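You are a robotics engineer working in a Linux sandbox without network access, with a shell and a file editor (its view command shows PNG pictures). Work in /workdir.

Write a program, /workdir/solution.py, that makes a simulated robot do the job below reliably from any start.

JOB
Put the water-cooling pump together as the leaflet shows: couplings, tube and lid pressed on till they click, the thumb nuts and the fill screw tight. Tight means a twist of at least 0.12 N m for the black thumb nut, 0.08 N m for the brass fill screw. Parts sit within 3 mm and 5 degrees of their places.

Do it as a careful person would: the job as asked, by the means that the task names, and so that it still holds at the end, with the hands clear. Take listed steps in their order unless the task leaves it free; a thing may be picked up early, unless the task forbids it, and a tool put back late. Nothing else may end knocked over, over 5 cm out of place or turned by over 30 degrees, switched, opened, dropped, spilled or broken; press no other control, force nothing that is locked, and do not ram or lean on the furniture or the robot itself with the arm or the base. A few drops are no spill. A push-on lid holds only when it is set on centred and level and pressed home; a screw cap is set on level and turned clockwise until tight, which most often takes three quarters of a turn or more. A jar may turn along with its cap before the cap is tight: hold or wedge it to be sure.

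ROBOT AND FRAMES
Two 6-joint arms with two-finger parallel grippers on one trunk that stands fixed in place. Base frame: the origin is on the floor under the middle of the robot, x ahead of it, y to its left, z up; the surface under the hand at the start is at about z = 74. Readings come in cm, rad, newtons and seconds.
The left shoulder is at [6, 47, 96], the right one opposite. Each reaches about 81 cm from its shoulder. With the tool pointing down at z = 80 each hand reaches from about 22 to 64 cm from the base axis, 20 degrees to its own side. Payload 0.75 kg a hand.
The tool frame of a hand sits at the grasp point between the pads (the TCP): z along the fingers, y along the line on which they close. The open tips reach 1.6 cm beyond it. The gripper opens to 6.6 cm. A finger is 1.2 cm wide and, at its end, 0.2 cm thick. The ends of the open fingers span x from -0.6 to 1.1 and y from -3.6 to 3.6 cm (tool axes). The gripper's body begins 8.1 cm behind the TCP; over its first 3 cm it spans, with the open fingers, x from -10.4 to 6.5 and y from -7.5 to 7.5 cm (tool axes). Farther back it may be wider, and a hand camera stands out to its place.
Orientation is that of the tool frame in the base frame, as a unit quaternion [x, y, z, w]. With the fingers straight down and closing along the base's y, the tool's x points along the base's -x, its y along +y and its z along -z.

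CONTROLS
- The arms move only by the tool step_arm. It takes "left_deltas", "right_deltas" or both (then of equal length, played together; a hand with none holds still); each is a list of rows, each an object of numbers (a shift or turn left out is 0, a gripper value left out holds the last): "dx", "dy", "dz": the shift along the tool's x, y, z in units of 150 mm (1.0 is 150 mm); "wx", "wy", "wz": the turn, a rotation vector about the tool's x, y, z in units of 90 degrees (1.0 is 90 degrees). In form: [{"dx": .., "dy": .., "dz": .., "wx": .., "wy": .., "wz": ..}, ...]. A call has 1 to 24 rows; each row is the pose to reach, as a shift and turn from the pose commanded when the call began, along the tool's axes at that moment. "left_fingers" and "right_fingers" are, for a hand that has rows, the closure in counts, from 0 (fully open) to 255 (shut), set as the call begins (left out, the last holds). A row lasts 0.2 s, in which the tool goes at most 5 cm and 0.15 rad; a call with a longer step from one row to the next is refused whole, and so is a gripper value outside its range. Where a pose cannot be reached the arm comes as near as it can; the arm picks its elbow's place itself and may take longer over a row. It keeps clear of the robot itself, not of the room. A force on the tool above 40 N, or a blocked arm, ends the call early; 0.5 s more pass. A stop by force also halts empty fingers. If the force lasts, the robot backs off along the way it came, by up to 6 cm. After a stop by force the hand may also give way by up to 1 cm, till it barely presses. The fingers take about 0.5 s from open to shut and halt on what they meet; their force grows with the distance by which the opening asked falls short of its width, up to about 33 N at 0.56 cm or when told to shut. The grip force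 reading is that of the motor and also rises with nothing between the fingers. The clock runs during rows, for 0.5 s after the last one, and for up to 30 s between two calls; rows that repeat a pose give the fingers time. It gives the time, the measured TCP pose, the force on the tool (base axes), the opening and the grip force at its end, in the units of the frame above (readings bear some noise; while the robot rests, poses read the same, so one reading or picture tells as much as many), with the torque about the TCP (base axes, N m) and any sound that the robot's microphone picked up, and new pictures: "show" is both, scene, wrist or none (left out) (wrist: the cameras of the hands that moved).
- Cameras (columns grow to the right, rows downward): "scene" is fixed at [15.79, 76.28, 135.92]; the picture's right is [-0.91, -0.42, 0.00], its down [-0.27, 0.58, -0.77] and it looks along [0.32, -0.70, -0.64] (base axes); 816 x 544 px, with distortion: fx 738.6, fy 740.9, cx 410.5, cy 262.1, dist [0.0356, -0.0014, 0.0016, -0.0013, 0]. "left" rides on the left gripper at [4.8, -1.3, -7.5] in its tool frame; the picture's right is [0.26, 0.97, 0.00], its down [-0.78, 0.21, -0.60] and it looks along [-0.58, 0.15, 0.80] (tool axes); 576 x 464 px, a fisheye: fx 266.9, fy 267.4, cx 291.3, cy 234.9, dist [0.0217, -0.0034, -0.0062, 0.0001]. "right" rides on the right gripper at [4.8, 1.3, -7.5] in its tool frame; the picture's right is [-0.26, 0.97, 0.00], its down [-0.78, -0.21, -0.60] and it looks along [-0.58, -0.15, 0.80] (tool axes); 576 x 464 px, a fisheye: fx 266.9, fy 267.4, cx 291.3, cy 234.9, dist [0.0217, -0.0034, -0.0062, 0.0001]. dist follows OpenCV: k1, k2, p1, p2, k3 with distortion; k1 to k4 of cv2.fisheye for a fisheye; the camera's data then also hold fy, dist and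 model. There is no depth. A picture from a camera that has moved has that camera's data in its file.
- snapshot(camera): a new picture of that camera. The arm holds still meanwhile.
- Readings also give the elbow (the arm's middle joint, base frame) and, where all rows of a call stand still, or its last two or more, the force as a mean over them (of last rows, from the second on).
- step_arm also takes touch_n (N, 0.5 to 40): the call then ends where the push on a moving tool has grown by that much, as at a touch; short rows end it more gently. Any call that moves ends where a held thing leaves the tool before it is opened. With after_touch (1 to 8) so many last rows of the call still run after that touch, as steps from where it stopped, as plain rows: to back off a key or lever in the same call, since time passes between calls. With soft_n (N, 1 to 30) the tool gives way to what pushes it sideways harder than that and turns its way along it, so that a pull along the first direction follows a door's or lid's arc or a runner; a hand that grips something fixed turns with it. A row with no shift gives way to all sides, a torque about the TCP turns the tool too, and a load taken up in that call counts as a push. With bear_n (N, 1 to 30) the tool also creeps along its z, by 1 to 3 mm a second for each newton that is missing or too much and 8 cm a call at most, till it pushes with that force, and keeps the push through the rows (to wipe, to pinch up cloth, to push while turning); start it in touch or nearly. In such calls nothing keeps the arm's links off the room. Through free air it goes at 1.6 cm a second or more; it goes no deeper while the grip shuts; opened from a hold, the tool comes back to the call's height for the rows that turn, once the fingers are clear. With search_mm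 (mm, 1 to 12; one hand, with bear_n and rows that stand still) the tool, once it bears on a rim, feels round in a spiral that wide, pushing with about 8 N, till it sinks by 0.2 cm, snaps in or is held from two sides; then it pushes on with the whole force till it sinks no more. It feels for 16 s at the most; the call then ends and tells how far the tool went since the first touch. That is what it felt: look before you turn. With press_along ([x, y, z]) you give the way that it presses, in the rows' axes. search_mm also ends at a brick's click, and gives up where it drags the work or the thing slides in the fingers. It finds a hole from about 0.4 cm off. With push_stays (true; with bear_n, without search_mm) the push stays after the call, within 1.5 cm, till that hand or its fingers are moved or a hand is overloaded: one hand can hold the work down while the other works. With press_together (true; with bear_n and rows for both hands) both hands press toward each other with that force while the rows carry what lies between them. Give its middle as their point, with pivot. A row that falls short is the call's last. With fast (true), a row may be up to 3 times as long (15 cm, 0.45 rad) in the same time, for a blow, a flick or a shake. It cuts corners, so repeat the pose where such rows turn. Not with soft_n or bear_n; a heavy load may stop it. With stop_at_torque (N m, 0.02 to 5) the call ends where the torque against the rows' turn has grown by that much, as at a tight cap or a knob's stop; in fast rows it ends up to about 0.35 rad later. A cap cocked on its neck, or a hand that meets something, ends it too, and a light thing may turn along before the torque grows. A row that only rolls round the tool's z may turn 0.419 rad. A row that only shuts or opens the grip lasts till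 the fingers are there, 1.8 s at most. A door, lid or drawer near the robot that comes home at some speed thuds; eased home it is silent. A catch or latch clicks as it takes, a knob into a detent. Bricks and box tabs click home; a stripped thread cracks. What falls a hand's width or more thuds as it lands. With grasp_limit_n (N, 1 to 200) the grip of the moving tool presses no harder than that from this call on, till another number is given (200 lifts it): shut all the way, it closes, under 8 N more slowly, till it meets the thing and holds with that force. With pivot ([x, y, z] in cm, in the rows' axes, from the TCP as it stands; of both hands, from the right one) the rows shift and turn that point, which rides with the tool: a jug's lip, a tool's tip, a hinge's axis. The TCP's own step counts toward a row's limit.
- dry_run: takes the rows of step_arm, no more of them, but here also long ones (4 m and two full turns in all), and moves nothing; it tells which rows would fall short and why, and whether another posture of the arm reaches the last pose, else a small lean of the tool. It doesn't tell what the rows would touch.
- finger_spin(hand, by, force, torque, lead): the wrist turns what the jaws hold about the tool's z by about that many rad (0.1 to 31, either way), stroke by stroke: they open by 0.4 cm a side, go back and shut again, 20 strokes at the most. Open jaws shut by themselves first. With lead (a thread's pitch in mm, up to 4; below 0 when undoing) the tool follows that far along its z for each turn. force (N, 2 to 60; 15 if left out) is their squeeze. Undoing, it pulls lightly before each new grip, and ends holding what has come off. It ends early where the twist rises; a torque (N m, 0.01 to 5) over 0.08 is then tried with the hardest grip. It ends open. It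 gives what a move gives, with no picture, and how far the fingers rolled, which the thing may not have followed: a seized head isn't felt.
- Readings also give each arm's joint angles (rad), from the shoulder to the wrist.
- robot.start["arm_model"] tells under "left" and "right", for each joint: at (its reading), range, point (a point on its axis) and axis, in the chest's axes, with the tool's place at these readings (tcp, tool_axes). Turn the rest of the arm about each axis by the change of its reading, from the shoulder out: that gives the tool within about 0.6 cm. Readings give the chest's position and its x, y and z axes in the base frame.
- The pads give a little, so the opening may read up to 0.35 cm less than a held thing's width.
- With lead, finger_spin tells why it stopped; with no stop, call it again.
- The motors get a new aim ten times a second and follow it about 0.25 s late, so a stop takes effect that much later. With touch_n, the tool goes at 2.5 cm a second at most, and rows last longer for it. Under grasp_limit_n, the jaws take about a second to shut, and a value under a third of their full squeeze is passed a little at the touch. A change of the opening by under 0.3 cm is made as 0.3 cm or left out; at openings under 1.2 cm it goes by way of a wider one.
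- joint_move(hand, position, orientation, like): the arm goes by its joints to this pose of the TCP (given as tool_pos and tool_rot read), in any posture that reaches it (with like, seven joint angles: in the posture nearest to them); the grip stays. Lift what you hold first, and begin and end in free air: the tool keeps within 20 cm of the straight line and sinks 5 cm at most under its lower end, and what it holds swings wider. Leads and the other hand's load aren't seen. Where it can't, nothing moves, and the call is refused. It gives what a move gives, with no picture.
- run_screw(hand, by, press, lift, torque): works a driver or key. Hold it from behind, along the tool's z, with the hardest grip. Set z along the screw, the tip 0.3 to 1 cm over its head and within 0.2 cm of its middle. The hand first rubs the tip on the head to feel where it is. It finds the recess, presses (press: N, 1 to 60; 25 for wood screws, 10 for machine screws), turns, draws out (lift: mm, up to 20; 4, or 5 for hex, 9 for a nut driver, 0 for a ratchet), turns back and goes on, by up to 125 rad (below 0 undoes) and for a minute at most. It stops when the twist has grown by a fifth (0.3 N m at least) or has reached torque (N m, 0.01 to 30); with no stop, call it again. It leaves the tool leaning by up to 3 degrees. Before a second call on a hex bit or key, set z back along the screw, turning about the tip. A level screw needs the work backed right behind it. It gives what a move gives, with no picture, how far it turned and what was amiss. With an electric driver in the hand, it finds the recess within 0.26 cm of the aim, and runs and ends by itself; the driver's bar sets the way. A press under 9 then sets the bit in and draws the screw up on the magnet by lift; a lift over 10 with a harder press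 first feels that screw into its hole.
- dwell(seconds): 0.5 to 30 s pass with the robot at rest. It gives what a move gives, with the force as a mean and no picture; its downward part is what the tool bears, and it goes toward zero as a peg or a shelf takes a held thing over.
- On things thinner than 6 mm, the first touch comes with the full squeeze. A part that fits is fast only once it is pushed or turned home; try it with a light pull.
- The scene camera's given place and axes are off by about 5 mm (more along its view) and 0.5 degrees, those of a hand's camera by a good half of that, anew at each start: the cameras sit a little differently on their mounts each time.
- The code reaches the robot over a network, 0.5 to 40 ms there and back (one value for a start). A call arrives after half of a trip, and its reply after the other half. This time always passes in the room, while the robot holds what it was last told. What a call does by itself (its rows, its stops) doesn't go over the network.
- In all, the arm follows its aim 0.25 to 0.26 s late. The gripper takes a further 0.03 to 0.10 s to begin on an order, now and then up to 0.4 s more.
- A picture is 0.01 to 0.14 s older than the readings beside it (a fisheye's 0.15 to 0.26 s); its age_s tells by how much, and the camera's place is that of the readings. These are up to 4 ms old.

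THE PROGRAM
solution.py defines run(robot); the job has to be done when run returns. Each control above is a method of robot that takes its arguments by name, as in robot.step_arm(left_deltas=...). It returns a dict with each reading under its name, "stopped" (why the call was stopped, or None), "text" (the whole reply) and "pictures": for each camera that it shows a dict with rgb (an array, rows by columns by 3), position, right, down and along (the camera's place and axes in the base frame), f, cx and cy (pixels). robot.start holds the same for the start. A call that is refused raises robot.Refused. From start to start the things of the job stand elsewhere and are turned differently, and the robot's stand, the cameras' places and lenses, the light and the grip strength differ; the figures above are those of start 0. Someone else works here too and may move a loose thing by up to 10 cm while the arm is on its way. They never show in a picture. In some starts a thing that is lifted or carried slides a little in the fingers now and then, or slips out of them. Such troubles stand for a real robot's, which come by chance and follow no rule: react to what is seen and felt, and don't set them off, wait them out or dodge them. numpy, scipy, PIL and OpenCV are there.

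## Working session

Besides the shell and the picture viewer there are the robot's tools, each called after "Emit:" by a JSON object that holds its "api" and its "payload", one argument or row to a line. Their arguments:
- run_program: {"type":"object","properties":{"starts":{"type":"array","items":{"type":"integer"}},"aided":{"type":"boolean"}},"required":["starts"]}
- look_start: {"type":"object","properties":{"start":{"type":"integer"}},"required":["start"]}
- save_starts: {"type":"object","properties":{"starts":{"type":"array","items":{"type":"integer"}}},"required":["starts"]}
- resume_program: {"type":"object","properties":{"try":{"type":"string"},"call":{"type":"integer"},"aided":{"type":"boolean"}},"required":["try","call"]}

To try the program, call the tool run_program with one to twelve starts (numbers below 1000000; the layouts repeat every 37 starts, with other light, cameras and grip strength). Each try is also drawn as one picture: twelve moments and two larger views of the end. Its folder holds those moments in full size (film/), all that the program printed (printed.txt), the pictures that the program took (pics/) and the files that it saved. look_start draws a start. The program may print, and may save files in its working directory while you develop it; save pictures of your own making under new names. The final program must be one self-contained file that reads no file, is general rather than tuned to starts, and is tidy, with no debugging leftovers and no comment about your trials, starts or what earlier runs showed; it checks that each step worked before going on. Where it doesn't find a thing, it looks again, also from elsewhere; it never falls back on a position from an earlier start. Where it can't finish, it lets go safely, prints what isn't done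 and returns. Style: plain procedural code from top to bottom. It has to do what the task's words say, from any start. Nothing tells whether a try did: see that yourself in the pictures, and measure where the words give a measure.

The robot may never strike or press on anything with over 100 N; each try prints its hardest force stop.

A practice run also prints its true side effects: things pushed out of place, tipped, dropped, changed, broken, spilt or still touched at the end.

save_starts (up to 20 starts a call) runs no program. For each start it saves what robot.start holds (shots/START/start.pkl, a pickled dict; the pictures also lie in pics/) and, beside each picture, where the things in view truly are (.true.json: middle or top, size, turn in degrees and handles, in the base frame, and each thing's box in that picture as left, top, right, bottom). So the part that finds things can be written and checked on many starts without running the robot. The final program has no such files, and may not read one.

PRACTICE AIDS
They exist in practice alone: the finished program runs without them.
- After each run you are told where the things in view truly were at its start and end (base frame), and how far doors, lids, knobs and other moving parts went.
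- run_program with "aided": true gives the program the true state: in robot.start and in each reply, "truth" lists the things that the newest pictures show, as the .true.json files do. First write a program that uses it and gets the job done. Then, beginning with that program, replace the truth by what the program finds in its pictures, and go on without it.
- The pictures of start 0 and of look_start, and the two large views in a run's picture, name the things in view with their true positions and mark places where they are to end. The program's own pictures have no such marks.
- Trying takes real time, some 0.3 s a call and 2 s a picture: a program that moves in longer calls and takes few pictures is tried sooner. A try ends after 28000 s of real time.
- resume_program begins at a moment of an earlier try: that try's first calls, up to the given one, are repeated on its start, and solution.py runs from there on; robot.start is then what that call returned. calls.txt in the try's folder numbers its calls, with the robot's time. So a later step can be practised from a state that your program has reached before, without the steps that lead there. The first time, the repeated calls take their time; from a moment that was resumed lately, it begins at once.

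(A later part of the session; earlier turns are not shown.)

```bash
cd /workdir && cat src/i_job.py
```

```text
# ---------------------------------------------------------------- mounting

# Heights over the seat: where a part is lined up, where it is lowered to, and what shows that it went in.
DESCENT = {"impeller": (0.7, 0.12, 0.5), "ring": (1.1, 1.1, 9), "top": (3.15, 1.9, 2.4), "nut": (1.0, 0.2, 9),
           "coupling": (1.15, 0.6, 0.7), "strainer": (1.4, 0.1, 0.6), "tube": (1.35, 0.2, 0.6), "lid": (1.2, 0.45, 0.7),
           "screw": (1.1, 0.45, 9)}
# The angle through which a thread runs, its length, and the torques to be met in turn; at the second it is tight.
THREADS = {"nut": (38.0, 0.46, (0.05, 0.13, 0.15, 0.18)), "screw": (30.4, 0.74, (0.04, 0.09, 0.105, 0.12))}
COVERS = {"top": ("impeller", "ring"), "tube": ("strainer",)}
ROLL = 2.83
NUDGES = [(0, 0), (0, 0), (0.12, 0), (-0.12, 0), (0, 0.12), (0, -0.12), (0.22, 0), (-0.22, 0)]


def check_pump(pic, reach):
    """Updates the pump's pose from a picture. False if it isn't where it was."""
    seek = relocate if reach > 20 else refit
    T, score, count, _ = seek(pic, "body", level(THINGS["body"]), (0.4, 0.06, 0.003, 0.03), reach)
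    if 0.45 < score < 0.77:
        looser = refit(pic, "body", level(T), (0.4, 0.3, 0.012, 0.03), 6)
        T, score, count, _ = looser if looser[1] > score + 0.06 else (T, score, count, None)
    note("pump", score, count, gap(THINGS["body"], T))
    if score > 0.55 and count > 25:
        THINGS["body"] = T
    return score > 0.55 and count > 25


def follow_pump(pic, reach):
    if not (check_pump(pic, reach) or check_pump(pic, 40)):
        forget("body")
        raise Mishap("the pump is not where it was")


def offset(name):
    """How far a part is from its seat, in the pump's axes."""
    return at(inv(THINGS["body"]), THINGS[name][:3, 3]) - SEATS[name]


def give_up(name, hand, reason):
    """Takes the held part off the pump and puts it on the table, to start afresh."""
    rise(hand, HOVER[kind(name)] + 1.2 - offset(name)[2], 1.0)
    put_away(hand)
    raise Mishap(reason % name)


def check_hold(name, hand, pic):
    """Makes sure that the part is still held so that it can be mounted."""
    seen_well = check_grip(hand, pic)
    planned, grip = ARM[hand]["plan"]["grip"], ARM[hand]["grip"]
    askew = angle_between(planned[:3, 2], grip[:3, 2]) > (4 if kind(name) in THREADED else 8) * DEG
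    if askew or norm(gap(planned, grip)[:3]) > 1.2 or not seen_well:
        give_up(name, hand, "the %s has slid in the fingers")


def approach(name, hand):
    """Brings the held part over its seat. Returns the pose on the pump that it is to get."""
    poses = seat_poses(name, hand, ARM[hand]["grip"], scenery(name))
    pose = next((p["pose"] for p in poses[:8] if arm_gets_there(hand, holding(hand, p["pose"]))), None)
    if pose is None:
        give_up(name, hand, "the hand can't take the %s to its seat")
    local, clear = inv(THINGS["body"]) @ pose, (HOVER[kind(name)] + 1.2) * Z
    over, found = shifted(holding(hand, pose), clear), []
    views = [lifted(hand, over, over[2, 3] + (3.5 if name == "tube" else 0.5))]
    if name == "top":
        beside = [shifted(over, y * over[:3, 1]) for y in (7, -7)]
        views = sorted((T for T in beside if strain(hand, T, OPEN, scenery(name), 0) < np.inf),
                       key=lambda T: norm(gap(tool(hand), T)[:3]))
    for T in views:
        travel(hand, over if T is None else T)
        pic = look(hand)
        check_hold(name, hand, pic)
        follow_pump(pic, 14)
        found.append(THINGS["body"])
    if len(found) > 1:
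        THINGS["body"] = twisted(found[0], gap(*found) / 2, found[0][:3, 3])
    over = shifted(holding(hand, THINGS["body"] @ local), clear)
    if norm(gap(tool(hand), over)[:2]) > 0.6:
        travel(hand, over)
    return local


def over_seat(hand, local, height, nudge):
    return shifted(holding(hand, THINGS["body"] @ local), height * Z + tool(hand)[:3, :2] @ nudge)


def line_up(name, hand, local, height, nudge, tolerance=0.07):
    """Holds the part at this height over its seat, centred by what the camera shows."""
    for _ in range(4):
        settle(hand, over_seat(hand, local, height, nudge), tolerance)
        pic = look(hand)
        check_hold(name, hand, pic)
        if name != "top":
            check_pump(pic, 0)
        miss = norm((over_seat(hand, local, height, nudge) @ ARM[hand]["grip"] - THINGS[name])[:2, 3])
        seen("lined", name)
        if miss < tolerance:
            break
    show(pic, name, "body")
    if miss > 0.6:
        give_up(name, hand, "the %s can't be lined up")


def sink(name, hand, height):
    """Lowers the held part to a height over its seat. Returns the height that it gets to."""
    move(hand, shifted(tool(hand), (height - offset(name)[2]) * Z), 0.5)
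    check_width(hand)
    seen("sunk", name)
    return offset(name)[2]


def press_home(hand, T, entered):
    """Pushes ever harder until there is a click, while the wrist keeps the tool over its final pose T."""
    arm = ARM[hand]
    for force in np.arange(1, 34, 1.5):
        here = shifted(tool(hand), -0.06 * Z)
        aim, miss = pressing(hand, here, force), gap(here, T)
        if miss[2] > 0.9 or force > 12 and -miss[2] > entered:
            break
        steer = np.linalg.solve(jacobian(hand, arm["q"] + arm["zero"])[:2, 3:5], miss[:2])
        aim[3:5] += steer + np.clip(steer / 0.002, -1, 1) * FRICTION[3:5]
        play(hand, [aim] * 2)
        note("  push", force, T[:3, :3].T @ gap(T, tool(hand))[:3], arm["force"])
        if STATE["clicked"] or norm(arm["force"]) > 34:
            break
    ease = 0.7 * np.sign(jacobian(hand, arm["q"])[2]) * FRICTION * [0, 1, 1, 0, 0, 0]
    play(hand, [arm["q"] - SAG, arm["q"] - SAG + ease, arm["q"] - SAG + ease])
    return STATE["clicked"]


def press_lid(hand, local):
    """Lets go of the lid, which stands in the tube, and pushes it home with the fingertips."""
    R, head = tool(hand)[:3, :3], at(THINGS["body"] @ local, SHAPES["lid"][-1]["z"][1] * Z)
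    T = frame(head - R @ [0.35, 0, 1.6], R)
    release(hand, MOUNTING["lid"]["opening"])
    move(hand, shifted(T, 1.5 * Z), 0.7)
    open_to(hand, 3.0)
    settle(hand, shifted(T, 1.0 * Z))
    move(hand, shifted(T, 0.4 * Z), 0.5)
    try:
        if not press_home(hand, T, 1.0):
            raise Mishap("the lid does not click")
    finally:
        rise(hand, 1.0, 0.7)
    return True


def roll(hand, by, rate, **options):
    """Rolls the wrist by this angle. Returns how far it got, and whether a torque stopped it."""
    arm = ARM[hand]
    start, count = arm["q"][5], min(24, int(abs(by) / rate) + 1)
    rows = [{"wz": float(by * (k + 1) / count / (90 * DEG))} for k in range(count)]
    stopped = call("step_arm", **{hand + "_deltas": rows}, **options)["stopped"]
    arm["aim"] = arm["q"].copy() if stopped else arm["aim"] + by * np.eye(6)[5]
    return arm["q"][5] - start, "torque" in (stopped or "")


def resists(hand):
    """Whether a thread holds the part in the fingers against a light pull."""
    before = tool(hand)
    move(hand, shifted(before, 0.55 * Z), 0.5)
    note("pulled", gap(before, tool(hand))[:3], ARM[hand]["force"])
    held = tool(hand)[2, 3] - before[2, 3] + 0.04 * ARM[hand]["force"][2] < 0.08
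    move(hand, before, 0.5)
    return held


def insert(name, hand, local, nudge):
    """One try at setting the held part into its seat. True if it went in."""
    part = kind(name)
    start, depth, entered = DESCENT[part]
    if offset(name)[2] > HOVER[part] > start + 1:
        line_up(name, hand, local, HOVER[part], (0, 0), 0.25)
    line_up(name, hand, local, start, nudge)
    reached = sink(name, hand, depth) if depth < start else start
    if part in PRESSED:
        done = STATE["clicked"] or press_home(hand, over_seat(hand, local, 0, nudge), entered)
        if part == "lid" and not done and offset(name)[2] < entered:
            done = press_lid(hand, local)
        seen("clicked", name, done)
    elif part in THREADED:
        turned = roll(hand, ROLL - ARM[hand]["aim"][5], 0.3, stop_at_torque=0.08)[0]
        check_width(hand)
        done = resists(hand)
        seen("threaded", name, done)
        if done:
            TURNED[name] = turned
    else:
        done = reached < entered and (part != "top" or sink(name, hand, -0.2) < 0.22)
    if not done:
        rise(hand, start + 0.4 - offset(name)[2], 0.5)
    return done


def centre_ring(hand, pic):
    """While the ring hangs on the collar, nudges it to the middle between the fingers. Returns the last picture."""
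    for _ in range(4):
        follow_pump(pic, 6)
        seat, world = at(THINGS["body"], SEATS["ring"]), scenery("ring")
        P, score, _, _ = refit(pic, "ring", frame(seat), (0.3, 0.25, 0.1, 0.02), 8)
        THINGS["ring"] = P
        seen("hangs", "ring", score, P[:3, 2])
        off = P[:3, 3] - seat
        if score < 0.5 or norm(P[:2, 2]) + 0.1 * norm(off[:2]) + 0.3 * off[2] < 0.075:
            break
        low = unit((P[:3, 2] + 0.15 * off) * [1, 1, 0])
        T = min((frame(seat - 0.1 * low - R @ [0.35, 0, 1.7], R) for R in map(pointing, YAWS)),
                key=lambda T: strain(hand, shifted(T, 0.3 * Z), 6.2, world) + 6 * abs(T[:3, 0] @ low))
        open_to(hand, 6.2)
        travel(hand, shifted(T, 1.8 * Z))
        settle(hand, shifted(T, 0.6 * Z), 0.1)
        move(hand, shifted(tool(hand), (T[2, 3] - tool(hand)[2, 3]) * Z), 0.5)
        open_to(hand, 4.85)
        seen("squeezed", "ring", gap(T, tool(hand))[:3], ARM[hand]["width"])
        open_to(hand, 6.2)
        pic = step_back(hand, "ring")
    return pic


def sits(hand, pic, name):
    """Whether the picture shows the part on its seat. If not, it counts as lost."""
    MOUNTED.pop(name, None)
    if name == "ring":
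        pic = centre_ring(hand, pic)
    follow_pump(pic, 6)
    P = THINGS["body"] @ frame(SEATS[name])
    score = refit(pic, name, P, (0.08, 0.04, 0.015, 0.01))[1]
    THINGS[name], rival, _, _ = refit(pic, name, P, (0.3, 0.25, 0.1, 0.02), 8)
    seen("left", name, score, rival, THINGS[name][:3, 2])
    show(pic, name, "body")
    forget(name)
    if score > max(CONVINCING[kind(name)] - 0.15, rival - 0.15):
        MOUNTED[name] = np.array(SEATS[name], float)
    return name in MOUNTED


def mount(name, hand):
    part, STATE["clicked"] = kind(name), False
    local = approach(name, hand)
    try:
        if not any(insert(name, hand, local, nudge) for nudge in NUDGES):
            give_up(name, hand, "the %s does not go in")
    except Mishap:
        if not (part in PRESSED and STATE["clicked"] or name in TURNED):
            raise
    release(hand, {"ring": 0.9, "impeller": 4.4}.get(part, MOUNTING[part]["opening"]))
    THINGS[name] = THINGS["body"] @ local
    seen("released", name)
    if part in PRESSED + THREADED:
        MOUNTED[name] = np.array(SEATS[name], float)
        del THINGS[name]
        if part in PRESSED:
            rise(hand, 1.5, 0.7)
    elif not sits(hand, step_back(hand, name), name):
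        raise Mishap("the %s does not sit right" % name)


def regrip(name, hand, pad):
    """Shuts the fingers afresh on a part that its thread holds. False if they miss it."""
    grip, R = MOUNTING[kind(name)], pointing(heading(-tool(hand)[:3, 0]))
    follow_pump(look(hand), 6)
    settle(hand, frame(at(THINGS["body"], MOUNTED[name] + grip["point"]) - R @ [pad, 0, grip["pad"][1]], R), 0.12)
    shut(hand, 200)
    return abs(ARM[hand]["width"] - 2 * SHAPES[kind(name)][-1]["r"]) < 0.4


def screw_down(name):
    """Turns a part that its thread holds, in long strokes while it runs freely, then in short ones until tight."""
    (angle, length, torques), grip = THREADS[kind(name)], MOUNTING[kind(name)]
    point = at(THINGS["body"], MOUNTED[name] + grip["point"])
    hand = min(seat_hands(name, THINGS["body"]) or HANDS, key=lambda h: norm(tool(h)[:3, 3] - point))
    arm, stops, beyond, misses = ARM[hand], 0, 0, 0
    if norm(tool(hand)[:3, 3] - point) > 2:
        travel(hand, frame(point + 4 * Z, pointing(radial(hand, point))))
        open_to(hand, grip["opening"])
        follow_pump(look(hand), 14)
    for _ in range(30):
        left = angle - TURNED[name]
        MOUNTED[name] = SEATS[name] + length * max(0, left) / angle * Z
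        free = left > 0.7 and not stops
        by = min(left - 0.3, 2 * ROLL) if free else 0.55
        if arm["aim"][5] + by > ROLL:
            roll(hand, -ROLL - arm["aim"][5], 0.41)
        misses = 0 if regrip(name, hand, 0.05 if free else 0.22) else misses + 1
        if not misses:
            turned, stopped = roll(hand, by, 0.4 if free else 0.125, stop_at_torque=torques[stops])
            TURNED[name] += turned
            stops = stops + stopped if stopped or left < 1.5 else 0
            beyond += stops > 1
            seen("stroke", name, TURNED[name] / 2 / np.pi, turned, stops, arm["width"])
        release(hand, grip["opening"])
        if stops == len(torques) or beyond > 4:
            MOUNTED[name] = np.array(SEATS[name], float)
            del TURNED[name]
            return rise(hand, 2.0, 1.0)
        if misses > 2:
            THINGS[name] = THINGS["body"] @ frame(MOUNTED.pop(name))
            forget(name)
            del TURNED[name]
            raise Mishap("the %s is not on its thread" % name)
    if not (regrip(name, hand, 0.35) and resists(hand)):
        THINGS[name] = THINGS["body"] @ frame(SEATS[name] + length * Z)
        del MOUNTED[name], TURNED[name]
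        STATE["loose"] = name
    release(hand, grip["opening"])
    raise Mishap("the %s does not get tight" % name)


# ---------------------------------------------------------------- the job

def survey_poses():
    return [(hand, frame((x, side * y, z), pointing(side * yaw * DEG, pitch * DEG)))
            for hand, side in zip(HANDS, (1, -1)) for x, y, z, yaw, pitch in SURVEY]


def wake(start):
    for hand in HANDS:
        read_arm_model(start, hand)
    read(start)
    for hand in HANDS:
        ARM[hand]["aim"] = ARM[hand]["q"] - SAG


def survey():
    """Looks the table over with both hands, learns their errors and finds the things."""
    shots = []
    for hand, T in survey_poses():
        if STATE.get("busy") != hand:
            move(other(hand), home(other(hand)), 3.5, arc=True)
            STATE["busy"] = hand
        with contextlib.suppress(Mishap):
            move(hand, T, 3.5, arc=True)
            shots.append(shoot(hand))
    for hand in HANDS:
        find_mount(hand, [shot for shot in shots if shot["hand"] == hand])
    pics = [develop(shot) for shot in shots]
    calibrate(pics)
    map_table(pics)
    inventory(pics, 3)


def search(name):
    """Looks for a thing, first around where it seemed to be or was last seen, then everywhere."""
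    likely = HUNCHES.pop(name, (0, LAST_SEEN.get(name, frame(40 * X))))[1]
    centre, busy, pics = np.r_[likely[:2, 3], TABLE], STATE["busy"], []
    points = centre + np.array([r * way(yaw) for r in (3, 7, 11) for yaw in YAWS])
    views = sorted(survey_poses(), key=lambda v: -(in_view(*v, points) / np.linalg.norm(points - v[1][:3, 3], axis=1)).sum())
    near = min(HANDS, key=lambda hand: max(stretch(hand, centre), 60 + (hand != busy)))
    yaws = radial(near, centre) + np.array([0, -70, 70]) * DEG
    views[:0] = [(near, frame(centre - 3 * way(yaw), pointing(yaw))) for yaw in yaws]
    floor = TABLE + 13 + 7 * (name == "body" and "strainer" in MOUNTED)
    rise(busy, floor - tool(busy)[2, 3])
    for count, (hand, T) in enumerate(views, 1):
        held, poses = ARM[hand]["held"], (lifted(hand, T, floor + up) for up in (0, 4, 8, 12))
        T = next((U for U in poses if U is not None and from_trunk(U) > 0.5
                  and room(scenery(held), U, loaded_points(hand)) > 1.5), None)
        with contextlib.suppress(Mishap):
            if T is not None:
                travel(hand, T)
                if not held:
                    open_wide(hand)
                pics.append(look(hand))
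                pics[-1]["free"][covered(pics[-1], [(shape_of(held), THINGS[held])] if held else [])] = 0
        if count in (3, 7, 13, len(views)):
            gone = {thing: THINGS.pop(thing) for thing in list(THINGS) if count > 3 and is_gone(pics, thing)}
            inventory(pics, 3 if count > 3 else 1)
            THINGS.update({**gone, **THINGS})
            if name in THINGS:
                return
    raise Mishap("the %s is nowhere to be seen" % name)


def recover():
    """Brings the hands to rest, clear of the work, after a mishap."""
    hand = STATE["busy"]
    arm = ARM[hand]
    play(hand, [arm["q"] - SAG] * 5)
    name = arm["held"]
    if name and arm["width"] < 0.15:
        forget(name)
    elif name == "body" or name and "body" in THINGS and norm(offset(name) / [0.4, 0.4, DESCENT[kind(name)][0] - 0.4]) < 1:
        release(hand, arm["plan"]["opening"])
    elif name:
        arm["girth"] = arm["width"]
    elif arm["width"] < 2.4:
        open_to(hand, arm["width"] + 1.2)
    rise(hand, 3)


def review(name):
    """Goes to look whether a part that nothing holds is on its seat."""
    seat = at(THINGS["body"], SEATS[name])
    hand = min(HANDS, key=lambda h: stretch(h, seat))
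    yaw, height = radial(hand, seat), {"strainer": 9.5, "top": 7}.get(name, 4.5)
    travel(hand, lifted(hand, frame(seat - 2 * way(yaw), pointing(yaw)), seat[2] + height))
    open_wide(hand)
    return sits(hand, look(hand), name)


def take_stock(name):
    """After a mishap: carries on with a part that has got onto its seat, or checks the loose ones that it will cover."""
    P = THINGS[name]
    if not on_seat(name, P):
        for part in COVERS.get(name, ()) if middle(name)[2] < TABLE + 5 else ():
            if not review(part):
                raise Mishap("the %s has left its seat" % part)
    elif kind(name) in THREADED and STATE.pop("loose", None) != name:
        MOUNTED[name], TURNED[name] = np.array(SEATS[name], float), 0.0
        del THINGS[name]
    elif kind(name) not in THREADED + PRESSED and not review(name):
        THINGS[name] = P


def install(name, again):
    """One attempt at a step of the leaflet."""
    if "body" not in THINGS:
        search("body")
    for hand in HANDS:
        if ARM[hand]["held"]:
            put_away(hand)
    for thing in sorted(missing(), key=lambda thing: thing != name):
        if thing in missing() and (thing == name or thing not in UNSEEN):
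            UNSEEN.add(thing)
            search(thing)
            UNSEEN.remove(thing)
    if again and name in THINGS:
        take_stock(name)
    if not STATE.get("placed") or pump_cost(THINGS["body"]) == np.inf:
        place_pump(False)
        STATE["placed"] = True
    if name not in MOUNTED:
        mount(name, bring(name))
    if name in TURNED:
        screw_down(name)


def undone():
    return [name for name in SEATS if name not in MOUNTED or name in TURNED]


def assemble():
    attempts = dict.fromkeys(SEATS, 0)
    while undone() and attempts[undone()[0]] < 8:
        name = undone()[0]
        mark(name)
        attempts[name] += 1
        try:
            install(name, attempts[name] > 1)
        except Mishap as mishap:
            print("%s: %s" % (name, mishap))
            with contextlib.suppress(Mishap):
                recover()


def run(robot):
    STATE["robot"] = robot
    wake(robot.start)
    survey()
    assemble()
    finish()


def finish():
    for hand in HANDS:
        with contextlib.suppress(Mishap):
            if ARM[hand]["held"]:
                put_away(hand)
    with contextlib.suppress(Mishap):
        travel(STATE["busy"], home(STATE["busy"]))
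    print("Not done: " + ", ".join(undone()) if undone() else "The pump is assembled.")
```

Emit:
{"api": "resume_program", "payload": {
  "try": "051_start150",
  "call": 165,
  "aided": true
}}

```text
start 150: the program ran to its end; ended at 962 s after 255 calls; force stops 4, the hardest at 50 N; side effects: pump coupling1 on the floor; picture: runs/052_start150/film.png
truly, at the start (base frame, cm): pump body middle [39.1, 3.4, 77.4], turned 175.0 degrees; orange impeller middle [22.3, 27.4, 75.1], turned 52.0 degrees; red seal ring middle [31.0, 24.8, 75.5], turned -78.0 degrees; white pump top middle [49.0, 24.3, 75.6], turned -60.0 degrees; blue strainer middle [44.8, -19.2, 76.8], turned -177.0 degrees; black thumb nut middle [24.0, -1.1, 74.7], turned 118.0 degrees; black thumb nut middle [38.2, -10.5, 74.7], turned 9.0 degrees; black thumb nut middle [19.7, -9.6, 74.7], turned -157.0 degrees; black thumb nut middle [36.6, 17.4, 74.7], turned -79.0 degrees; chrome hose coupling middle [47.1, 12.8, 74.9], turned 130.0 degrees; chrome hose coupling middle [22.4, 4.5, 74.9], turned -120.0 degrees; clear reservoir tube middle [24.0, 11.9, 76.3], turned -53.0 degrees; black reservoir lid middle [50.3, -13.9, 75.0], turned -80.0 degrees; brass fill screw middle [37.5, -5.9, 75.0], turned 89.0 degrees; fitting holder middle [31.6, -18.0, 74.7], turned -90.0 degrees; seal holder middle [31.0, 24.8, 74.9], turned -78.0 degrees
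truly, at the end (base frame, cm): pump body middle [30.5, -1.3, 77.4], turned 175.0 degrees; orange impeller middle [32.3, -1.4, 77.9], turned -137.0 degrees; red seal ring middle [24.3, 1.5, 76.8], turned 52.0 degrees; white pump top middle [49.0, 24.3, 75.6], turned -60.0 degrees; blue strainer middle [44.8, -19.2, 76.8], turned -177.0 degrees; black thumb nut middle [47.0, -29.7, 74.7], turned 134.0 degrees; black thumb nut middle [38.2, -10.5, 74.7], turned 9.0 degrees; black thumb nut middle [19.7, -9.6, 74.7], turned -157.0 degrees; black thumb nut middle [36.6, 17.4, 74.7], turned -79.0 degrees; chrome hose coupling middle [47.1, 12.8, 74.9], turned 130.0 degrees; clear reservoir tube middle [38.7, 37.9, 76.3], turned -75.0 degrees; black reservoir lid middle [50.3, -13.9, 75.0], turned -80.0 degrees; brass fill screw middle [48.2, 40.2, 75.0], turned 99.0 degrees; key switch middle [29.7, -46.9, 75.5], turned -90.0 degrees; key switch middle [33.5, -46.9, 75.5], turned -90.0 degrees; key switch middle [29.7, -50.5, 75.5], turned -90.0 degrees
1 mounted; 8 mishaps
```

```bash
cd /workdir && cut -c1-220 runs/052_start150/log.txt | head -120; cat runs/052_start150/printed.txt | tail -5
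```

```text
 165 resumed /workdir/runs/051_start150/ck/165_329.1_3.616.pkl
 165 ===== ring t 329.1 cpu 0.38
 190 seen ring 0.77 [33.67  9.75 74.19] [ 0. -0.  1.]
 190 seen ring 0.68 [34.05  9.85 74.19] [0. 0. 1.]
 191 pump left 0 [33.   -2.   73.97] ['nut 3'] 5.62
 192 relay nut 3 right [24.41 -1.08 76.05] 0 0 [ 47. -30.  74.]
 196 check nut 3 0.87 64 [0.07 0.07 0.05 0.   0.   0.02]
 202 took nut 3 1.48 1.55
 204 grip nut 3 0.98 [ 0.26 -0.01 -0.04  0.   -0.   -0.03] 1.45
 208 grip nut 3 0.89 [ 0.26 -0.01 -0.03  0.    0.01 -0.03] 1.45
 210 down nut 3 [-0.05  0.11 -0.03  0.    0.   -0.  ]
 217 check nut 3 0.98 63 [-0.03 -0.02  0.01  0.   -0.    0.  ]
 218 pump left 0 [33.   -2.   73.97] [] 4.82
 223 check body 0.87 666 [ 0.02 -0.04  0.05 -0.   -0.    0.  ]
 229 took body 5.6 5.55
 233 slid [-0.58  0.17 -0.6   0.02  0.01 -0.02] [-0.5  0.7 -6.9]
 240 check body 0.85 631 [-0.68  0.11 -0.03  0.01 -0.   -0.22]
 241 bring ring left [31.87  8.36 75.68]
 244 check ring 0.01 265 [-0.03 -0.14  0.   -0.    0.    0.  ]
 244 PRINT ring: the ring is not where it was
 246 ===== ring t 513.4 cpu 20.27
 266 seen ring 0.64 [25.83 -0.77 74.19] [-0.  0.  1.]
 266 seen ring 0.63 [25.79 -0.96 74.19] [0. 0. 1.]
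 266 seen ring 0.82 [25.53  1.26 76.9 ] [-0.56  0.69  0.46]
 266 seen ring 0.36 [25.7   1.19 76.9 ] [0.53 0.17 0.83]
 266 seen ring 0.35 [25.71  1.31 77.1 ] [0.53 0.2  0.82]
 266 seen ring 0.27 [29.15  2.59 80.3 ] [-0.69  0.65  0.32]
 266 seen ring 0.26 [29.22  1.92 80.47] [-0.56  0.69  0.46]
 266 seen ring 0.2 [33.56 -1.94 78.51] [-0.   -0.01  1.  ]
 267 relay ring left [25.26 -0.34 80.06] 0 30 [29.13 12.12 76.36]
 271 check ring 0.91 222 [ 0.05 -0.04 -0.05 -0.   -0.   -0.  ]
 275 took ring 0.0 0.4
 276 PRINT ring: the ring is not in the fingers as it should be
 279 ===== ring t 594.3 cpu 29.81
 308 seen ring 0.65 [25.69  0.16 74.19] [-0.  0.  1.]
 308 seen ring 0.65 [25.65  0.13 74.19] [-0.  0.  1.]
 308 seen ring 0.65 [25.69  0.16 74.19] [-0.  0.  1.]
 308 seen ring 0.6 [25.92  0.46 74.19] [-0. -0.  1.]
 308 seen ring 0.85 [25.44  1.6  76.94] [-0.49  0.66  0.56]
 308 seen ring 0.84 [25.44  1.6  76.94] [-0.49  0.66  0.56]
 308 seen ring 0.3 [25.49  1.57 76.98] [0.46 0.3  0.84]
 308 seen ring 0.29 [25.49  1.62 77.06] [0.48 0.33 0.81]
 308 seen ring 0.23 [28.3   3.24 79.46] [-0.86  0.47  0.19]
 308 seen ring 0.23 [28.18  2.11 79.46] [-0.67  0.6   0.42]
 308 seen ring 0.24 [33.83 -1.53 78.51] [-0.   -0.01  1.  ]
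 308 seen ring 0.21 [27.61 -0.14 80.04] [-0.28  0.58  0.76]
 309 relay ring left [26.26  0.72 80.08] 0 -15 [29.14 12.07 76.1 ]
 313 check ring 0.91 211 [ 0.02 -0.01 -0.05  0.    0.    0.01]
 317 took ring 0.84 0.45
 319 rival 0.72 0.74 [-0.74  0.39 -0.05 -0.05  0.03 -0.25]
 319 grip ring 0.72 [-0.73  0.38 -0.1  -0.06 -0.07 -0.31] 0.81
 320   > ['heard: thud', 'stopped in row 4 (left hand): the held thing left the tool; the commanded pose is now the measured one']
 320 PRINT ring: stopped in row 4 (left hand): the held thing left the tool; the commanded pose is now the measured one
 322 ===== ring t 707.7 cpu 41.37
 351 seen coupling 2 0.3 [23.58  3.07 74.85] [-0.9  -0.44  0.  ]
 351 seen coupling 2 0.19 [26.26 -6.33 74.85] [ 0.36 -0.93  0.  ]
 351 seen ring 0.53 [25.16  0.19 74.19] [-0.  0.  1.]
 351 seen coupling 2 0.3 [23.58  3.07 74.85] [-0.9  -0.44  0.  ]
 351 seen coupling 2 0.28 [22.75 -3.53 74.85] [-1.   -0.03 -0.  ]
 351 seen coupling 2 0.19 [26.26 -6.33 74.85] [ 0.36 -0.93  0.  ]
 351 seen ring 0.77 [24.63  1.7  76.98] [-0.57  0.68  0.47]
 351 seen ring 0.77 [24.63  1.69 76.95] [-0.56  0.68  0.47]
 351 seen ring 0.36 [25.85  1.84 78.1 ] [-0.55  0.69  0.47]
 351 seen ring 0.29 [24.85  1.44 76.75] [ 0.18 -0.78  0.6 ]
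 351 seen ring 0.32 [24.85  1.46 76.86] [ 0.28 -0.13  0.95]
 351 seen ring 0.29 [24.63  1.71 77.05] [0.58 0.12 0.8 ]
 351 seen ring 0.23 [28.17  3.3  79.86] [-0.67  0.66  0.33]
 351 seen ring 0.26 [24.65  1.81 77.21] [0.59 0.17 0.79]
 351 seen ring 0.2 [33.25 -1.86 78.51] [-0.   -0.01  1.  ]
 351 seen ring 0.11 [27.97 -0.3  81.5 ] [-0.09  0.7   0.71]
 351 seen coupling 2 0.55 [24.31  2.77 73.51] [ 0.25 -0.32 -0.91]
 351 seen coupling 2 0.48 [24.7   3.36 74.79] [-0.75  0.02 -0.66]
 351 seen coupling 2 0.46 [25.    3.01 74.3 ] [1.   0.01 0.09]
 351 seen coupling 2 0.42 [23.4 -3.3 74.5] [-0.05 -0.87 -0.49]
 351 seen coupling 2 0.45 [32.67  2.84 75.92] [-0.69 -0.1  -0.71]
 351 seen coupling 2 0.39 [35.23  2.02 74.31] [0.67 0.3  0.69]
 351 seen coupling 2 0.38 [35.51  2.72 76.28] [-0.87 -0.04 -0.5 ]
 351 seen coupling 2 0.37 [23.22 -1.38 76.32] [-0.08 -0.85  0.52]
 351 seen coupling 2 0.41 [24.37  3.1  74.59] [0.63 0.11 0.77]
 351 seen coupling 2 0.36 [23.15 -0.22 74.3 ] [ 0.82 -0.5   0.27]
 351 seen coupling 2 0.31 [36.38  2.68 76.46] [ 0.13 -0.29 -0.95]
 351 seen coupling 2 0.15 [44.4  -0.45 74.99] [-0.96  0.22  0.2 ]
 352 relay ring left [25.38  0.8  80.26] 0 -15 [28.87 11.9  76.13]
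 355 check ring 0.74 219 [ 0.04 -0.02 -0.06 -0.01 -0.01  0.  ]
 359   > ['stopped in row 5 (left hand): the force on the tool passed its limit at 44 N (the readings are from after the stop); the commanded pose is now the measured one']
 359 PRINT ring: stopped in row 5 (left hand): the force on the tool passed its limit at 44 N (the readings are from after the stop); the commanded pose is now the measured one
 362 ===== ring t 824.4 cpu 63.24
 363 relay ring left [24.75  0.55 80.22] 0 -15 [29.13 12.1  76.14]
 368 check ring 0.8 219 [-0.15 -0.03 -0.05 -0.   -0.    0.03]
 372   > ['stopped in row 4 (left hand): the force on the tool passed its limit at 46 N (the readings are from after the stop); the commanded pose is now the measured one']
 372 PRINT ring: stopped in row 4 (left hand): the force on the tool passed its limit at 46 N (the readings are from after the stop); the commanded pose is now the measured one
 375 ===== ring t 855.2 cpu 67.84
 376 relay ring left [25.64  1.16 80.05] 0 15 [29.15 12.06 76.1 ]
 380 check ring 0.85 227 [ 0.04 -0.05 -0.03 -0.   -0.   -0.  ]
 385   > ['stopped in row 5 (left hand): the force on the tool passed its limit at 42 N (the readings are from after the stop); the commanded pose is now the measured one']
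 385 PRINT ring: stopped in row 5 (left hand): the force on the tool passed its limit at 42 N (the readings are from after the stop); the commanded pose is now the measured one
 388 ===== ring t 882.4 cpu 72.27
 389 relay ring left [25.96  1.76 80.02] 0 15 [28.85 11.94 76.1 ]
 394 check ring 0.72 207 [ 0.01  0.22 -0.03  0.01  0.01 -0.  ]
 398   > ['stopped in row 5 (left hand): the force on the tool passed its limit at 50 N (the readings are from after the stop); the commanded pose is now the measured one']
 398 PRINT ring: stopped in row 5 (left hand): the force on the tool passed its limit at 50 N (the readings are from after the stop); the commanded pose is now the measured one
 401 ===== ring t 912.9 cpu 76.69
 402 relay ring left [22.9   0.08 78.85] 0 15 [29.06 12.16 76.28]
 408 check ring 0.84 225 [ 0.01 -0.22 -0.02 -0.   -0.   -0.  ]
 413 PRINT ring: the fingers do not get down to the ring
 420 PRINT Not done: ring, top, nut 1, nut 2, nut 3, nut 4, coupling 1, coupling 2, strainer, tube, lid, screw
 420 END t 961.9 cpu 81.22
1 mounted; 8 mishaps
```

View /workdir/runs/052_start150/film.png

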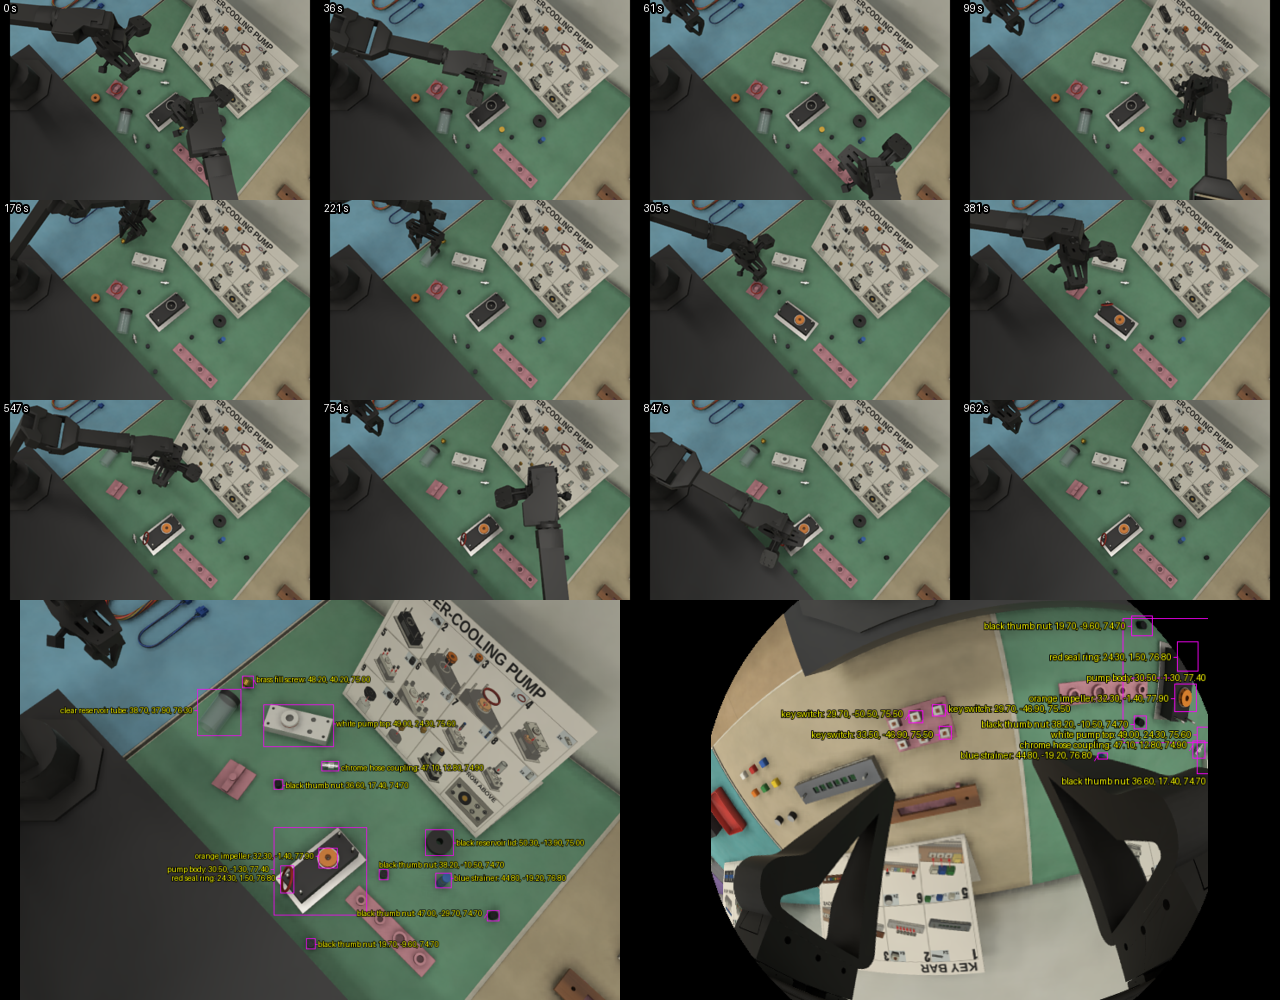

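```bash
cd /workdir && cat vw.py && python vw.py 052_start150 271 313 319 355
```

```text
# vw.py RUN n[:name[:crop]] ...  -> v/a.png
from hx import *
import hx
hx.note=lambda *a:None
ims=[];run=sys.argv[1]
for a in sys.argv[2:]:
    if '_start' in a: run=a;continue
    a=a.split(':');pic,d=raw(run,int(a[0]));names=[a[1]] if len(a)>1 and a[1] else list(d.get('names',[]))
    names=[n for n in names if n in THINGS];crop=int(a[2]) if len(a)>2 else (260 if names else 0)
    z=480/crop if crop else 480/576
    im=draw(pic,[(shape_of(n),THINGS[n]) for n in names],z=z)
    if crop: im=cv2.getRectSubPix(im,(480,400),tuple(map(float,np.clip(project(pic,middle(names[0])) if names else np.array([288,130.]),[0,crop*.41],576)*z)))
    else: im=cv2.copyMakeBorder(im,0,400-im.shape[0],0,480-im.shape[1],0)
    cv2.putText(im,f"{run[4:]} {d['n']} {' '.join(names)}",(5,15),0,.5,(0,255,255),1);ims.append(im)
n=min(len(ims),3)
while len(ims)%n: ims.append(ims[0]*0)
cv2.imwrite('v/a.png',np.vstack([np.hstack(ims[i:i+n]) for i in range(0,len(ims),n)]))
```

```bash
cd /workdir && cat src/h_afind.py
```

```text
# ---------------------------------------------------------------- finding things

# The colour that marks a thing, the heights on its axis where that shows, its least and greatest area (cm2).
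MARKS = {
    "body": ("black", (2.8,), 35, 170), "top": ("white", (1.8,), 30, 130),
    "fitting holder": ("pink", (0.4,), 30, 110), "seal holder": ("pink", (0.7,), 15, 75),
    "lid": ("black", (1.3,), 7, 34), "impeller": ("yellow", (1.9,), 2, 16), "screw": ("yellow", (1.2,), 1, 8),
    "strainer": ("blue", (0.6, 2.8, 5.3), 0.5, 12), "ring": ("red", (0.2,), 1.5, 14), "nut": ("black", (0.7,), 1, 5.5),
    "tube": ("black", (0.6,), 2, 26), "coupling": ("grey", (1.6,), 0.3, 8),
}
SHOWS_AS = {"black": set(LOOKS), "grey": set(LOOKS), "white": set(LOOKS) - {"black"}, "pink": {"pink"}, "red": {"red"},
            "yellow": {"orange", "brown", "brass"}, "blue": {"blue", "mesh"}}
LANDMARKS = ("body", "top", "fitting holder", "seal holder", "lid", "impeller")
# Poses of the left hand that show the table (x, y, z, yaw, pitch); the right hand's are their mirror images.
SURVEY = [(28, 16, 89, -30, -15), (30, 24, 100, 0, 5), (32, 32, 90, 60, -10), (38, 40, 91, -20, 10),
          (38, 34, 89, -120, -15), (46, 34, 93, -90, 0), (50, 26, 89, -50, -15), (44, 10, 89, -150, -15),
          (40, 10, 92, 0, 15), (49, 10, 89, 60, -15)]
CONVINCING = {**dict.fromkeys(MARKS, 0.68), "tube": 0.52, "coupling": 0.5}
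ASKEW = 2
LEAFLET = [box(0.3, 44, 0, 30.6, "white")]
CELLS = np.stack(np.meshgrid(np.arange(10, 90, 0.5), np.arange(-60, 60, 0.5), TABLE), -1)[:, :, 0]


def colour_mask(pic, colour):
    light, red, blue = hues(pic["rgb"])
    neutral = (np.abs(red) < 0.2) & (np.abs(blue) < 0.12)
    mask = {"green": (np.abs(red + 0.32) < 0.1) & (np.abs(blue + 0.17) < 0.08) & (light > 75),
            "black": (pic["rgb"].max(2) < np.where(red + blue < -0.38, 36, 80)) & (red < 0.25) & (np.abs(blue) < 0.4),
            "white": neutral & (light > 140), "grey": neutral & (light > 85),
            "pink": (red > 0.15) & (blue > -0.12), "red": (red > 0.6) & (blue > -0.25),
            "yellow": blue < -0.4, "blue": (blue > 0.22) & (red < -0.25)}[colour]
    return mask.astype(np.uint8) & pic["free"]


def covered(pic, things):
    """The pixels in which these (shape, pose) things show."""
    grid, eye = ARM[pic["hand"]]["camera"]["rays"], pic["T"][:3, 3]
    d = grid.reshape(-1, 3) @ pic["T"][:3, :3].T
    hit = np.zeros(len(d), np.uint8)
    for shape, T in things:
        centre, radius = bounds(shape)
        ray = at(T, centre) - eye
        near = np.flatnonzero(d @ ray > np.sqrt(ray @ ray - radius ** 2) if norm(ray) > radius else hit == 0)
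        hit[near[cast(shape, at(inv(T), eye), d[near] @ T[:3, :3])[0] < np.inf]] = 1
    return cv2.resize(cv2.dilate(hit.reshape(grid.shape[:2]), np.ones((3, 3))), pic["free"].shape[::-1]) > 0


def strip_border(pic, mask):
    """Takes the mat's white border out of a mask, except where something thicker lies on it."""
    index, thick = np.nonzero(mask), np.zeros_like(mask)
    points = on_level(pic, np.c_[index[::-1]], TABLE)
    scale = np.linalg.norm(points - pic["T"][:3, 3], axis=1) / pic["f"]
    thick[index] = cv2.distanceTransform(mask, cv2.DIST_L2, 5)[index] * scale > 0.58
    mask[index] = cv2.dilate(thick, np.ones((11, 11)))[index] | (np.abs(on_mat(points) + 0.5) > 1.4)


def blobs(pic, colour, anywhere):
    """The pixel lists of the patches of a colour that no known thing accounts for."""
    mask = cv2.morphologyEx(colour_mask(pic, colour), cv2.MORPH_CLOSE, np.ones((3, 3)))
    known = [([s for s in shape_of(name) if s["look"] in SHOWS_AS[colour]], T) for name, T in THINGS.items()]
    mask[covered(pic, [thing for thing in known if thing[0]] + list(OBSTACLES.values()))] = 0
    if colour == "grey" and mask.any():
        strip_border(pic, mask)
    _, labels, stats, _ = cv2.connectedComponentsWithStats(mask)
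    green = colour_mask(pic, "green")
    for i in np.flatnonzero(stats[1:, cv2.CC_STAT_AREA] > 15) + 1:
        patch = (labels == i).astype(np.uint8)
        rim = (cv2.dilate(patch, np.ones((15, 15))) - patch) & pic["free"]
        if anywhere or (rim & green).sum() > 0.2 * rim.sum():
            yield np.argwhere(patch)[:, ::-1]


def orientations(name, stances, axis):
    """The ways in which a thing may rest whose patch is longest along this heading."""
    turns = [spin(axis + yaw) for yaw in YAWS]
    upright = {"body": [turns[i] for i in (0, 1, 11, 12, 13, 23)], "top": turns[::12], "fitting holder": turns[::12],
               "seal holder": turns[:12]}.get(name, turns[:1])
    lying = [R @ rot(90 * DEG * X) for R in turns]
    leaning = [rot(tilt * DEG * way(yaw)) @ R for tilt in (25, 50, 72, 108, 130, 155) for yaw in YAWS[::2]
               for R in upright]
    ways = {1: upright, 0: lying, -1: [R @ rot(np.pi * X) for R in upright], ASKEW: leaning}
    return [R for s in stances for R in ways[s] if name != "ring" or R[2, 2] > 0.1]


def support(pic, pixel):
    """The height at which the ray of a pixel meets a known thing or the table."""
    eye, ray = pic["T"][:3, 3], rays(pic, pixel)
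    depth = paint(eye, ray[None], [(shape_of(name), T) for name, T in THINGS.items()])[0][0]
    return max(TABLE, eye[2] - depth * abs(ray[2]))


def guesses(pic, name, stances, spread, anywhere=False):
    """Score, pose and covariance of each patch of a picture that could be this thing."""
    colour, heights, least, most = MARKS[kind(name)]
    if name == "body" and "top" in MOUNTED:
        colour, heights, least, most = "white", (5.8,), 20, 170
    eye, found = pic["T"][:3, 3], []
    for pixels in blobs(pic, colour, anywhere):
        floor = support(pic, pixels.mean(0)) if ASKEW in stances else TABLE
        points = on_level(pic, pixels, floor + heights[0])
        centre, scatter = points.mean(0), np.cov(points[:, :2].T)
        reach = norm(centre - eye)
        beside = "mat" in STATE and on_mat(centre[None])[0] < -9
        if beside or not (least < len(pixels) * (reach / pic["f"]) ** 2 < most and reach < 46 and 12 < centre[0] < 78):
            continue
        tries, axis = [], heading(np.linalg.eigh(scatter)[1][:, 1])
        for R, height in itertools.product(orientations(name, stances, axis), heights):
            P = resting(name, R, centre, floor)
            mark = at(P, height * Z)
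            P = shifted(P, on_level(pic, project(pic, centre), mark[2]) - mark)
            tries.append(slide(pic, shape_of(name), P, max(3, 0.5 * np.sqrt(scatter.trace()) * pic["f"] / reach)))
        for _, P in sorted(tries, key=lambda t: -t[0])[:3]:
            P, score, count, cov = refit(pic, name, resting(name, P[:3, :3], middle(name, P), floor), spread)
            if score > 0.5 and count > 14:
                found.append((score * count / (count + 5), P, cov))
    return sorted(found, key=lambda f: -f[0])


def shows(pic, name, T):
    """Whether most of a thing at T would be in the picture, and near enough."""
    points = at(T, thing_points(name)[::3, :3])
    return norm(middle(name, T) - pic["T"][:3, 3]) < 44 and is_free(pic, project(pic, points)).mean() > 0.6


def examine(pics, name, T):
    """How well all pictures bear out a thing at T, and the pose that they agree on."""
    views = [pic for pic in pics if shows(pic, name, T)]
    for reach in (4, 0):
        fits = [refit(pic, name, T, (0.25, 0.08, 0.005, 0.1), reach) for pic in views]
        fits = [f for f in fits if f[2] > 10]
        if not fits:
            return 0.0, T
        weights = np.array([f[2] * f[1] ** 4 + 1e-9 for f in fits])
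        twist = weights @ np.array([gap(T, f[0]) for f in fits]) / weights.sum()
        T = twisted(T, twist * [1, 1, 0, 0, 0, 1], T[:3, 3])
    counts = np.sqrt([f[2] for f in fits])
    return (counts @ [f[1] for f in fits] + 0.35 * 3) / (counts.sum() + 3), T


def is_gone(pics, name):
    """Whether the pictures show that a thing which no hand holds has left its place."""
    if any(arm["held"] == name for arm in ARM.values()) or sum(shows(pic, name, THINGS[name]) for pic in pics) < 3:
        return False
    return examine(pics, name, THINGS[name])[0] < CONVINCING[kind(name)] - 0.25


def triangulate(pics, name, T, cov):
    """The pose, with height and tilt, that the pictures together give a thing that is about at T."""
    shape, noise = shape_of(name), np.diag([0.08, 0.08, 0.08, 0.03, 0.03, 0.03]) ** 2
    for reach, pic in itertools.product((9, 4), [pic for pic in pics if shows(pic, name, T)]):
        near = neighbours(pic, name, T)
        U, score, _, known = fit(pic, shape, slide(pic, shape, T, reach, near)[1], (T, middle(name, T), cov + noise), near)
        if score > CONVINCING[kind(name)] - 0.1:
            T, cov = U, known
    return T


def on_seat(name, T):
    """Whether a part at T is on its seat, or stands in it."""
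    if name not in SEATS or "body" not in THINGS or T[2, 2] < 0.97:
        return False
    return norm((at(inv(THINGS["body"]), T[:3, 3]) - SEATS[name] - 0.3 * Z) / [0.45, 0.45, 0.9]) < 1


def identify(pics, names, stances, anywhere):
    """Enters things of one kind where the pictures show them best."""
    name, tried, askew = names[0], [], ASKEW in stances
    spread = (0.5, 0.8, 0.2, 0.15) if askew else (0.5, 0.08, 0.005, 0.15)
    found = [g for pic in pics for g in guesses(pic, name, stances, spread, anywhere)]
    if askew and name in LAST_SEEN and "body" in THINGS:
        found.append((1, THINGS["body"] @ frame(SEATS[name] + 0.3 * Z), np.diag([0.2, 0.2, 0.4, 0.1, 0.1, 0.02]) ** 2))
    for _, P, cov in sorted(found, key=lambda f: -f[0]):
        P = P if askew else resting(name, P[:3, :3], middle(name, P))
        if len(tried) < 8 + 4 * len(names) and all(norm(gap(t[0], P) * [1, 1, 1, 2, 2, 2]) > 0.8 for t in tried):
            tried.append((P, *examine(pics, name, triangulate(pics, name, P, cov) if askew else P)))
    for _, score, P in sorted(tried, key=lambda t: -t[1] - 0.04 * (stance(t[2]) == stances[0])):
        note("seen", name, score, middle(name, P), P[:3, 2])
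        apart = name == "ring" or on_seat(name, P) or room(scenery(), P, np.r_[middle(name, frame()), 0][None]) > 0.5
        if names and apart and above_table(P, thing_points(name)) > -0.4:
            if score > CONVINCING[kind(name)]:
                HUNCHES.pop(names[0], None)
                THINGS[names.pop(0)] = P
            elif score > HUNCHES.get(names[0], (0.3, None))[0]:
                HUNCHES[names[0]] = (score, P)


def calibrate(pics):
    """Finds the large things, and from them the errors of both arms."""
    sightings, poses = [], {}
    for name in LANDMARKS:
        found = [(pic, *g) for pic in pics for g in guesses(pic, name, (1,), (2, 1, 0.06, 0.1))[:1] if g[0] > 0.65]
        groups = [[f for f in found if norm(gap(g[2], f[2]) * [1, 1, 0, 0, 0, 4]) < 5] for g in found]
        group = max(groups, key=lambda g: sum(f[1] ** 4 for f in g), default=[])
        note("landmark", name, len(found), len(group), [round(f[1], 2) for f in group])
        if group:
            P = max(group, key=lambda f: f[1])[2]
            poses[name] = frame(np.r_[P[:2, 3], TABLE], spin(heading(P[:3, 0])))
            sightings += [sighting(pic, name, T, cov) for pic, _, T, cov in group]
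    for reach in (12, 5, None):
        THINGS.update(adjust(sightings, poses, HANDS))
        poses, sightings = dict(THINGS), []
        for pic in pics:
            arm = ARM[pic["hand"]]
            pic["T"] = forward(pic["hand"], pic["q"] + arm["zero"]) @ arm["mount"]
            for name in (name for name in poses if reach and shows(pic, name, poses[name])):
                T, score, count, cov = refit(pic, name, poses[name], (2, 1, 0.06, 0.08), reach)
                if score > 0.7 and count > 25:
                    sightings.append(sighting(pic, name, T, cov))


def table_map(pics, colour):
    """For each cell of the table, the share of the pictures that show it in this colour."""
    hits, views = np.zeros(CELLS.shape[:2]), np.full(CELLS.shape[:2], 0.01)
    for pic in pics:
        pixels = project(pic, CELLS)
        seen = is_free(pic, pixels) & (np.linalg.norm(CELLS - pic["T"][:3, 3], axis=2) < 60)
        hits += seen * sample(colour_mask(pic, colour), pixels, cv2.INTER_NEAREST)
        views += seen
    return (hits / views).astype(np.float32)


def cell(image, points):
    return sample(image, np.clip((points[..., :2] - CELLS[0, 0, :2]) / 0.5, 0, np.array(image.shape[::-1]) - 1))


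def on_mat(points):
    """How far these points are inside the mat's border."""
    return cell(STATE["mat"], points)


def map_table(pics):
    """Finds the border of the mat, and the leaflet that leans behind the work."""
    green, white = table_map(pics, "green"), table_map(pics, "white")
    _, labels, stats, _ = cv2.connectedComponentsWithStats(cv2.erode((green > 0.4).astype(np.uint8), np.ones((3, 3))))
    mat = np.argwhere(labels == 1 + stats[1:, cv2.CC_STAT_AREA].argmax())[:, ::-1]
    inside = cv2.fillConvexPoly(np.zeros(green.shape, np.uint8), cv2.convexHull(mat.astype(np.int32)), 1)
    depth, beyond = (cv2.distanceTransform(mask, cv2.DIST_L2, 5) for mask in (inside, 1 - inside))
    STATE["mat"] = 0.5 * (depth - beyond + 1)
    feet, best = CELLS[40:-40, 70:150].reshape(-1, 3), (0.25, None)
    for yaw in np.arange(-30, 31, 1.5) * DEG:
        line = feet[:, None] + np.outer(np.arange(-20.5, 21), way(yaw + 90 * DEG))
        score = (cell(green, line - 0.8 * way(yaw)) * cell(white, line + 0.8 * way(yaw))).mean(1)
        best = max(best, (score.max(), frame(feet[score.argmax()], spin(yaw) @ nod(30 * DEG))), key=lambda b: b[0])
    note("leaflet", best[0], best[1] is not None and best[1][:3, 3])
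    if best[1] is not None:
        OBSTACLES["leaflet"] = (LEAFLET, best[1])


def inventory(pics, effort):
    """Enters the things that are missing: 1 on the mat, 2 also beside it or tipped over, 3 also askew or perched."""
    if "ring" not in THINGS and "ring" not in MOUNTED and "seal holder" in THINGS:
        score, P = examine(pics, "ring", shifted(THINGS["seal holder"], 1.33 * Z))
        if score > 0.68:
            THINGS["ring"] = P
    for stage, part in itertools.product(range(effort), MARKS):
        names = [name for name in missing() if kind(name) == part]
        if names and (stage < 2 or names[0] in SEATS):
            lost = names[0] in LAST_SEEN
            usual = stance(LAST_SEEN[names[0]]) if lost else int(part not in ("tube", "coupling"))
            others = [s for s in (1, 0, -1) if s != usual and (stage or lost) and names[0] in SEATS]
            identify(pics, names, [usual] + others + [ASKEW] * (stage == 2), stage > 0)


def missing():
    return [name for name in ("body", "fitting holder", "seal holder", *SEATS) if name not in {**THINGS, **MOUNTED}]
```

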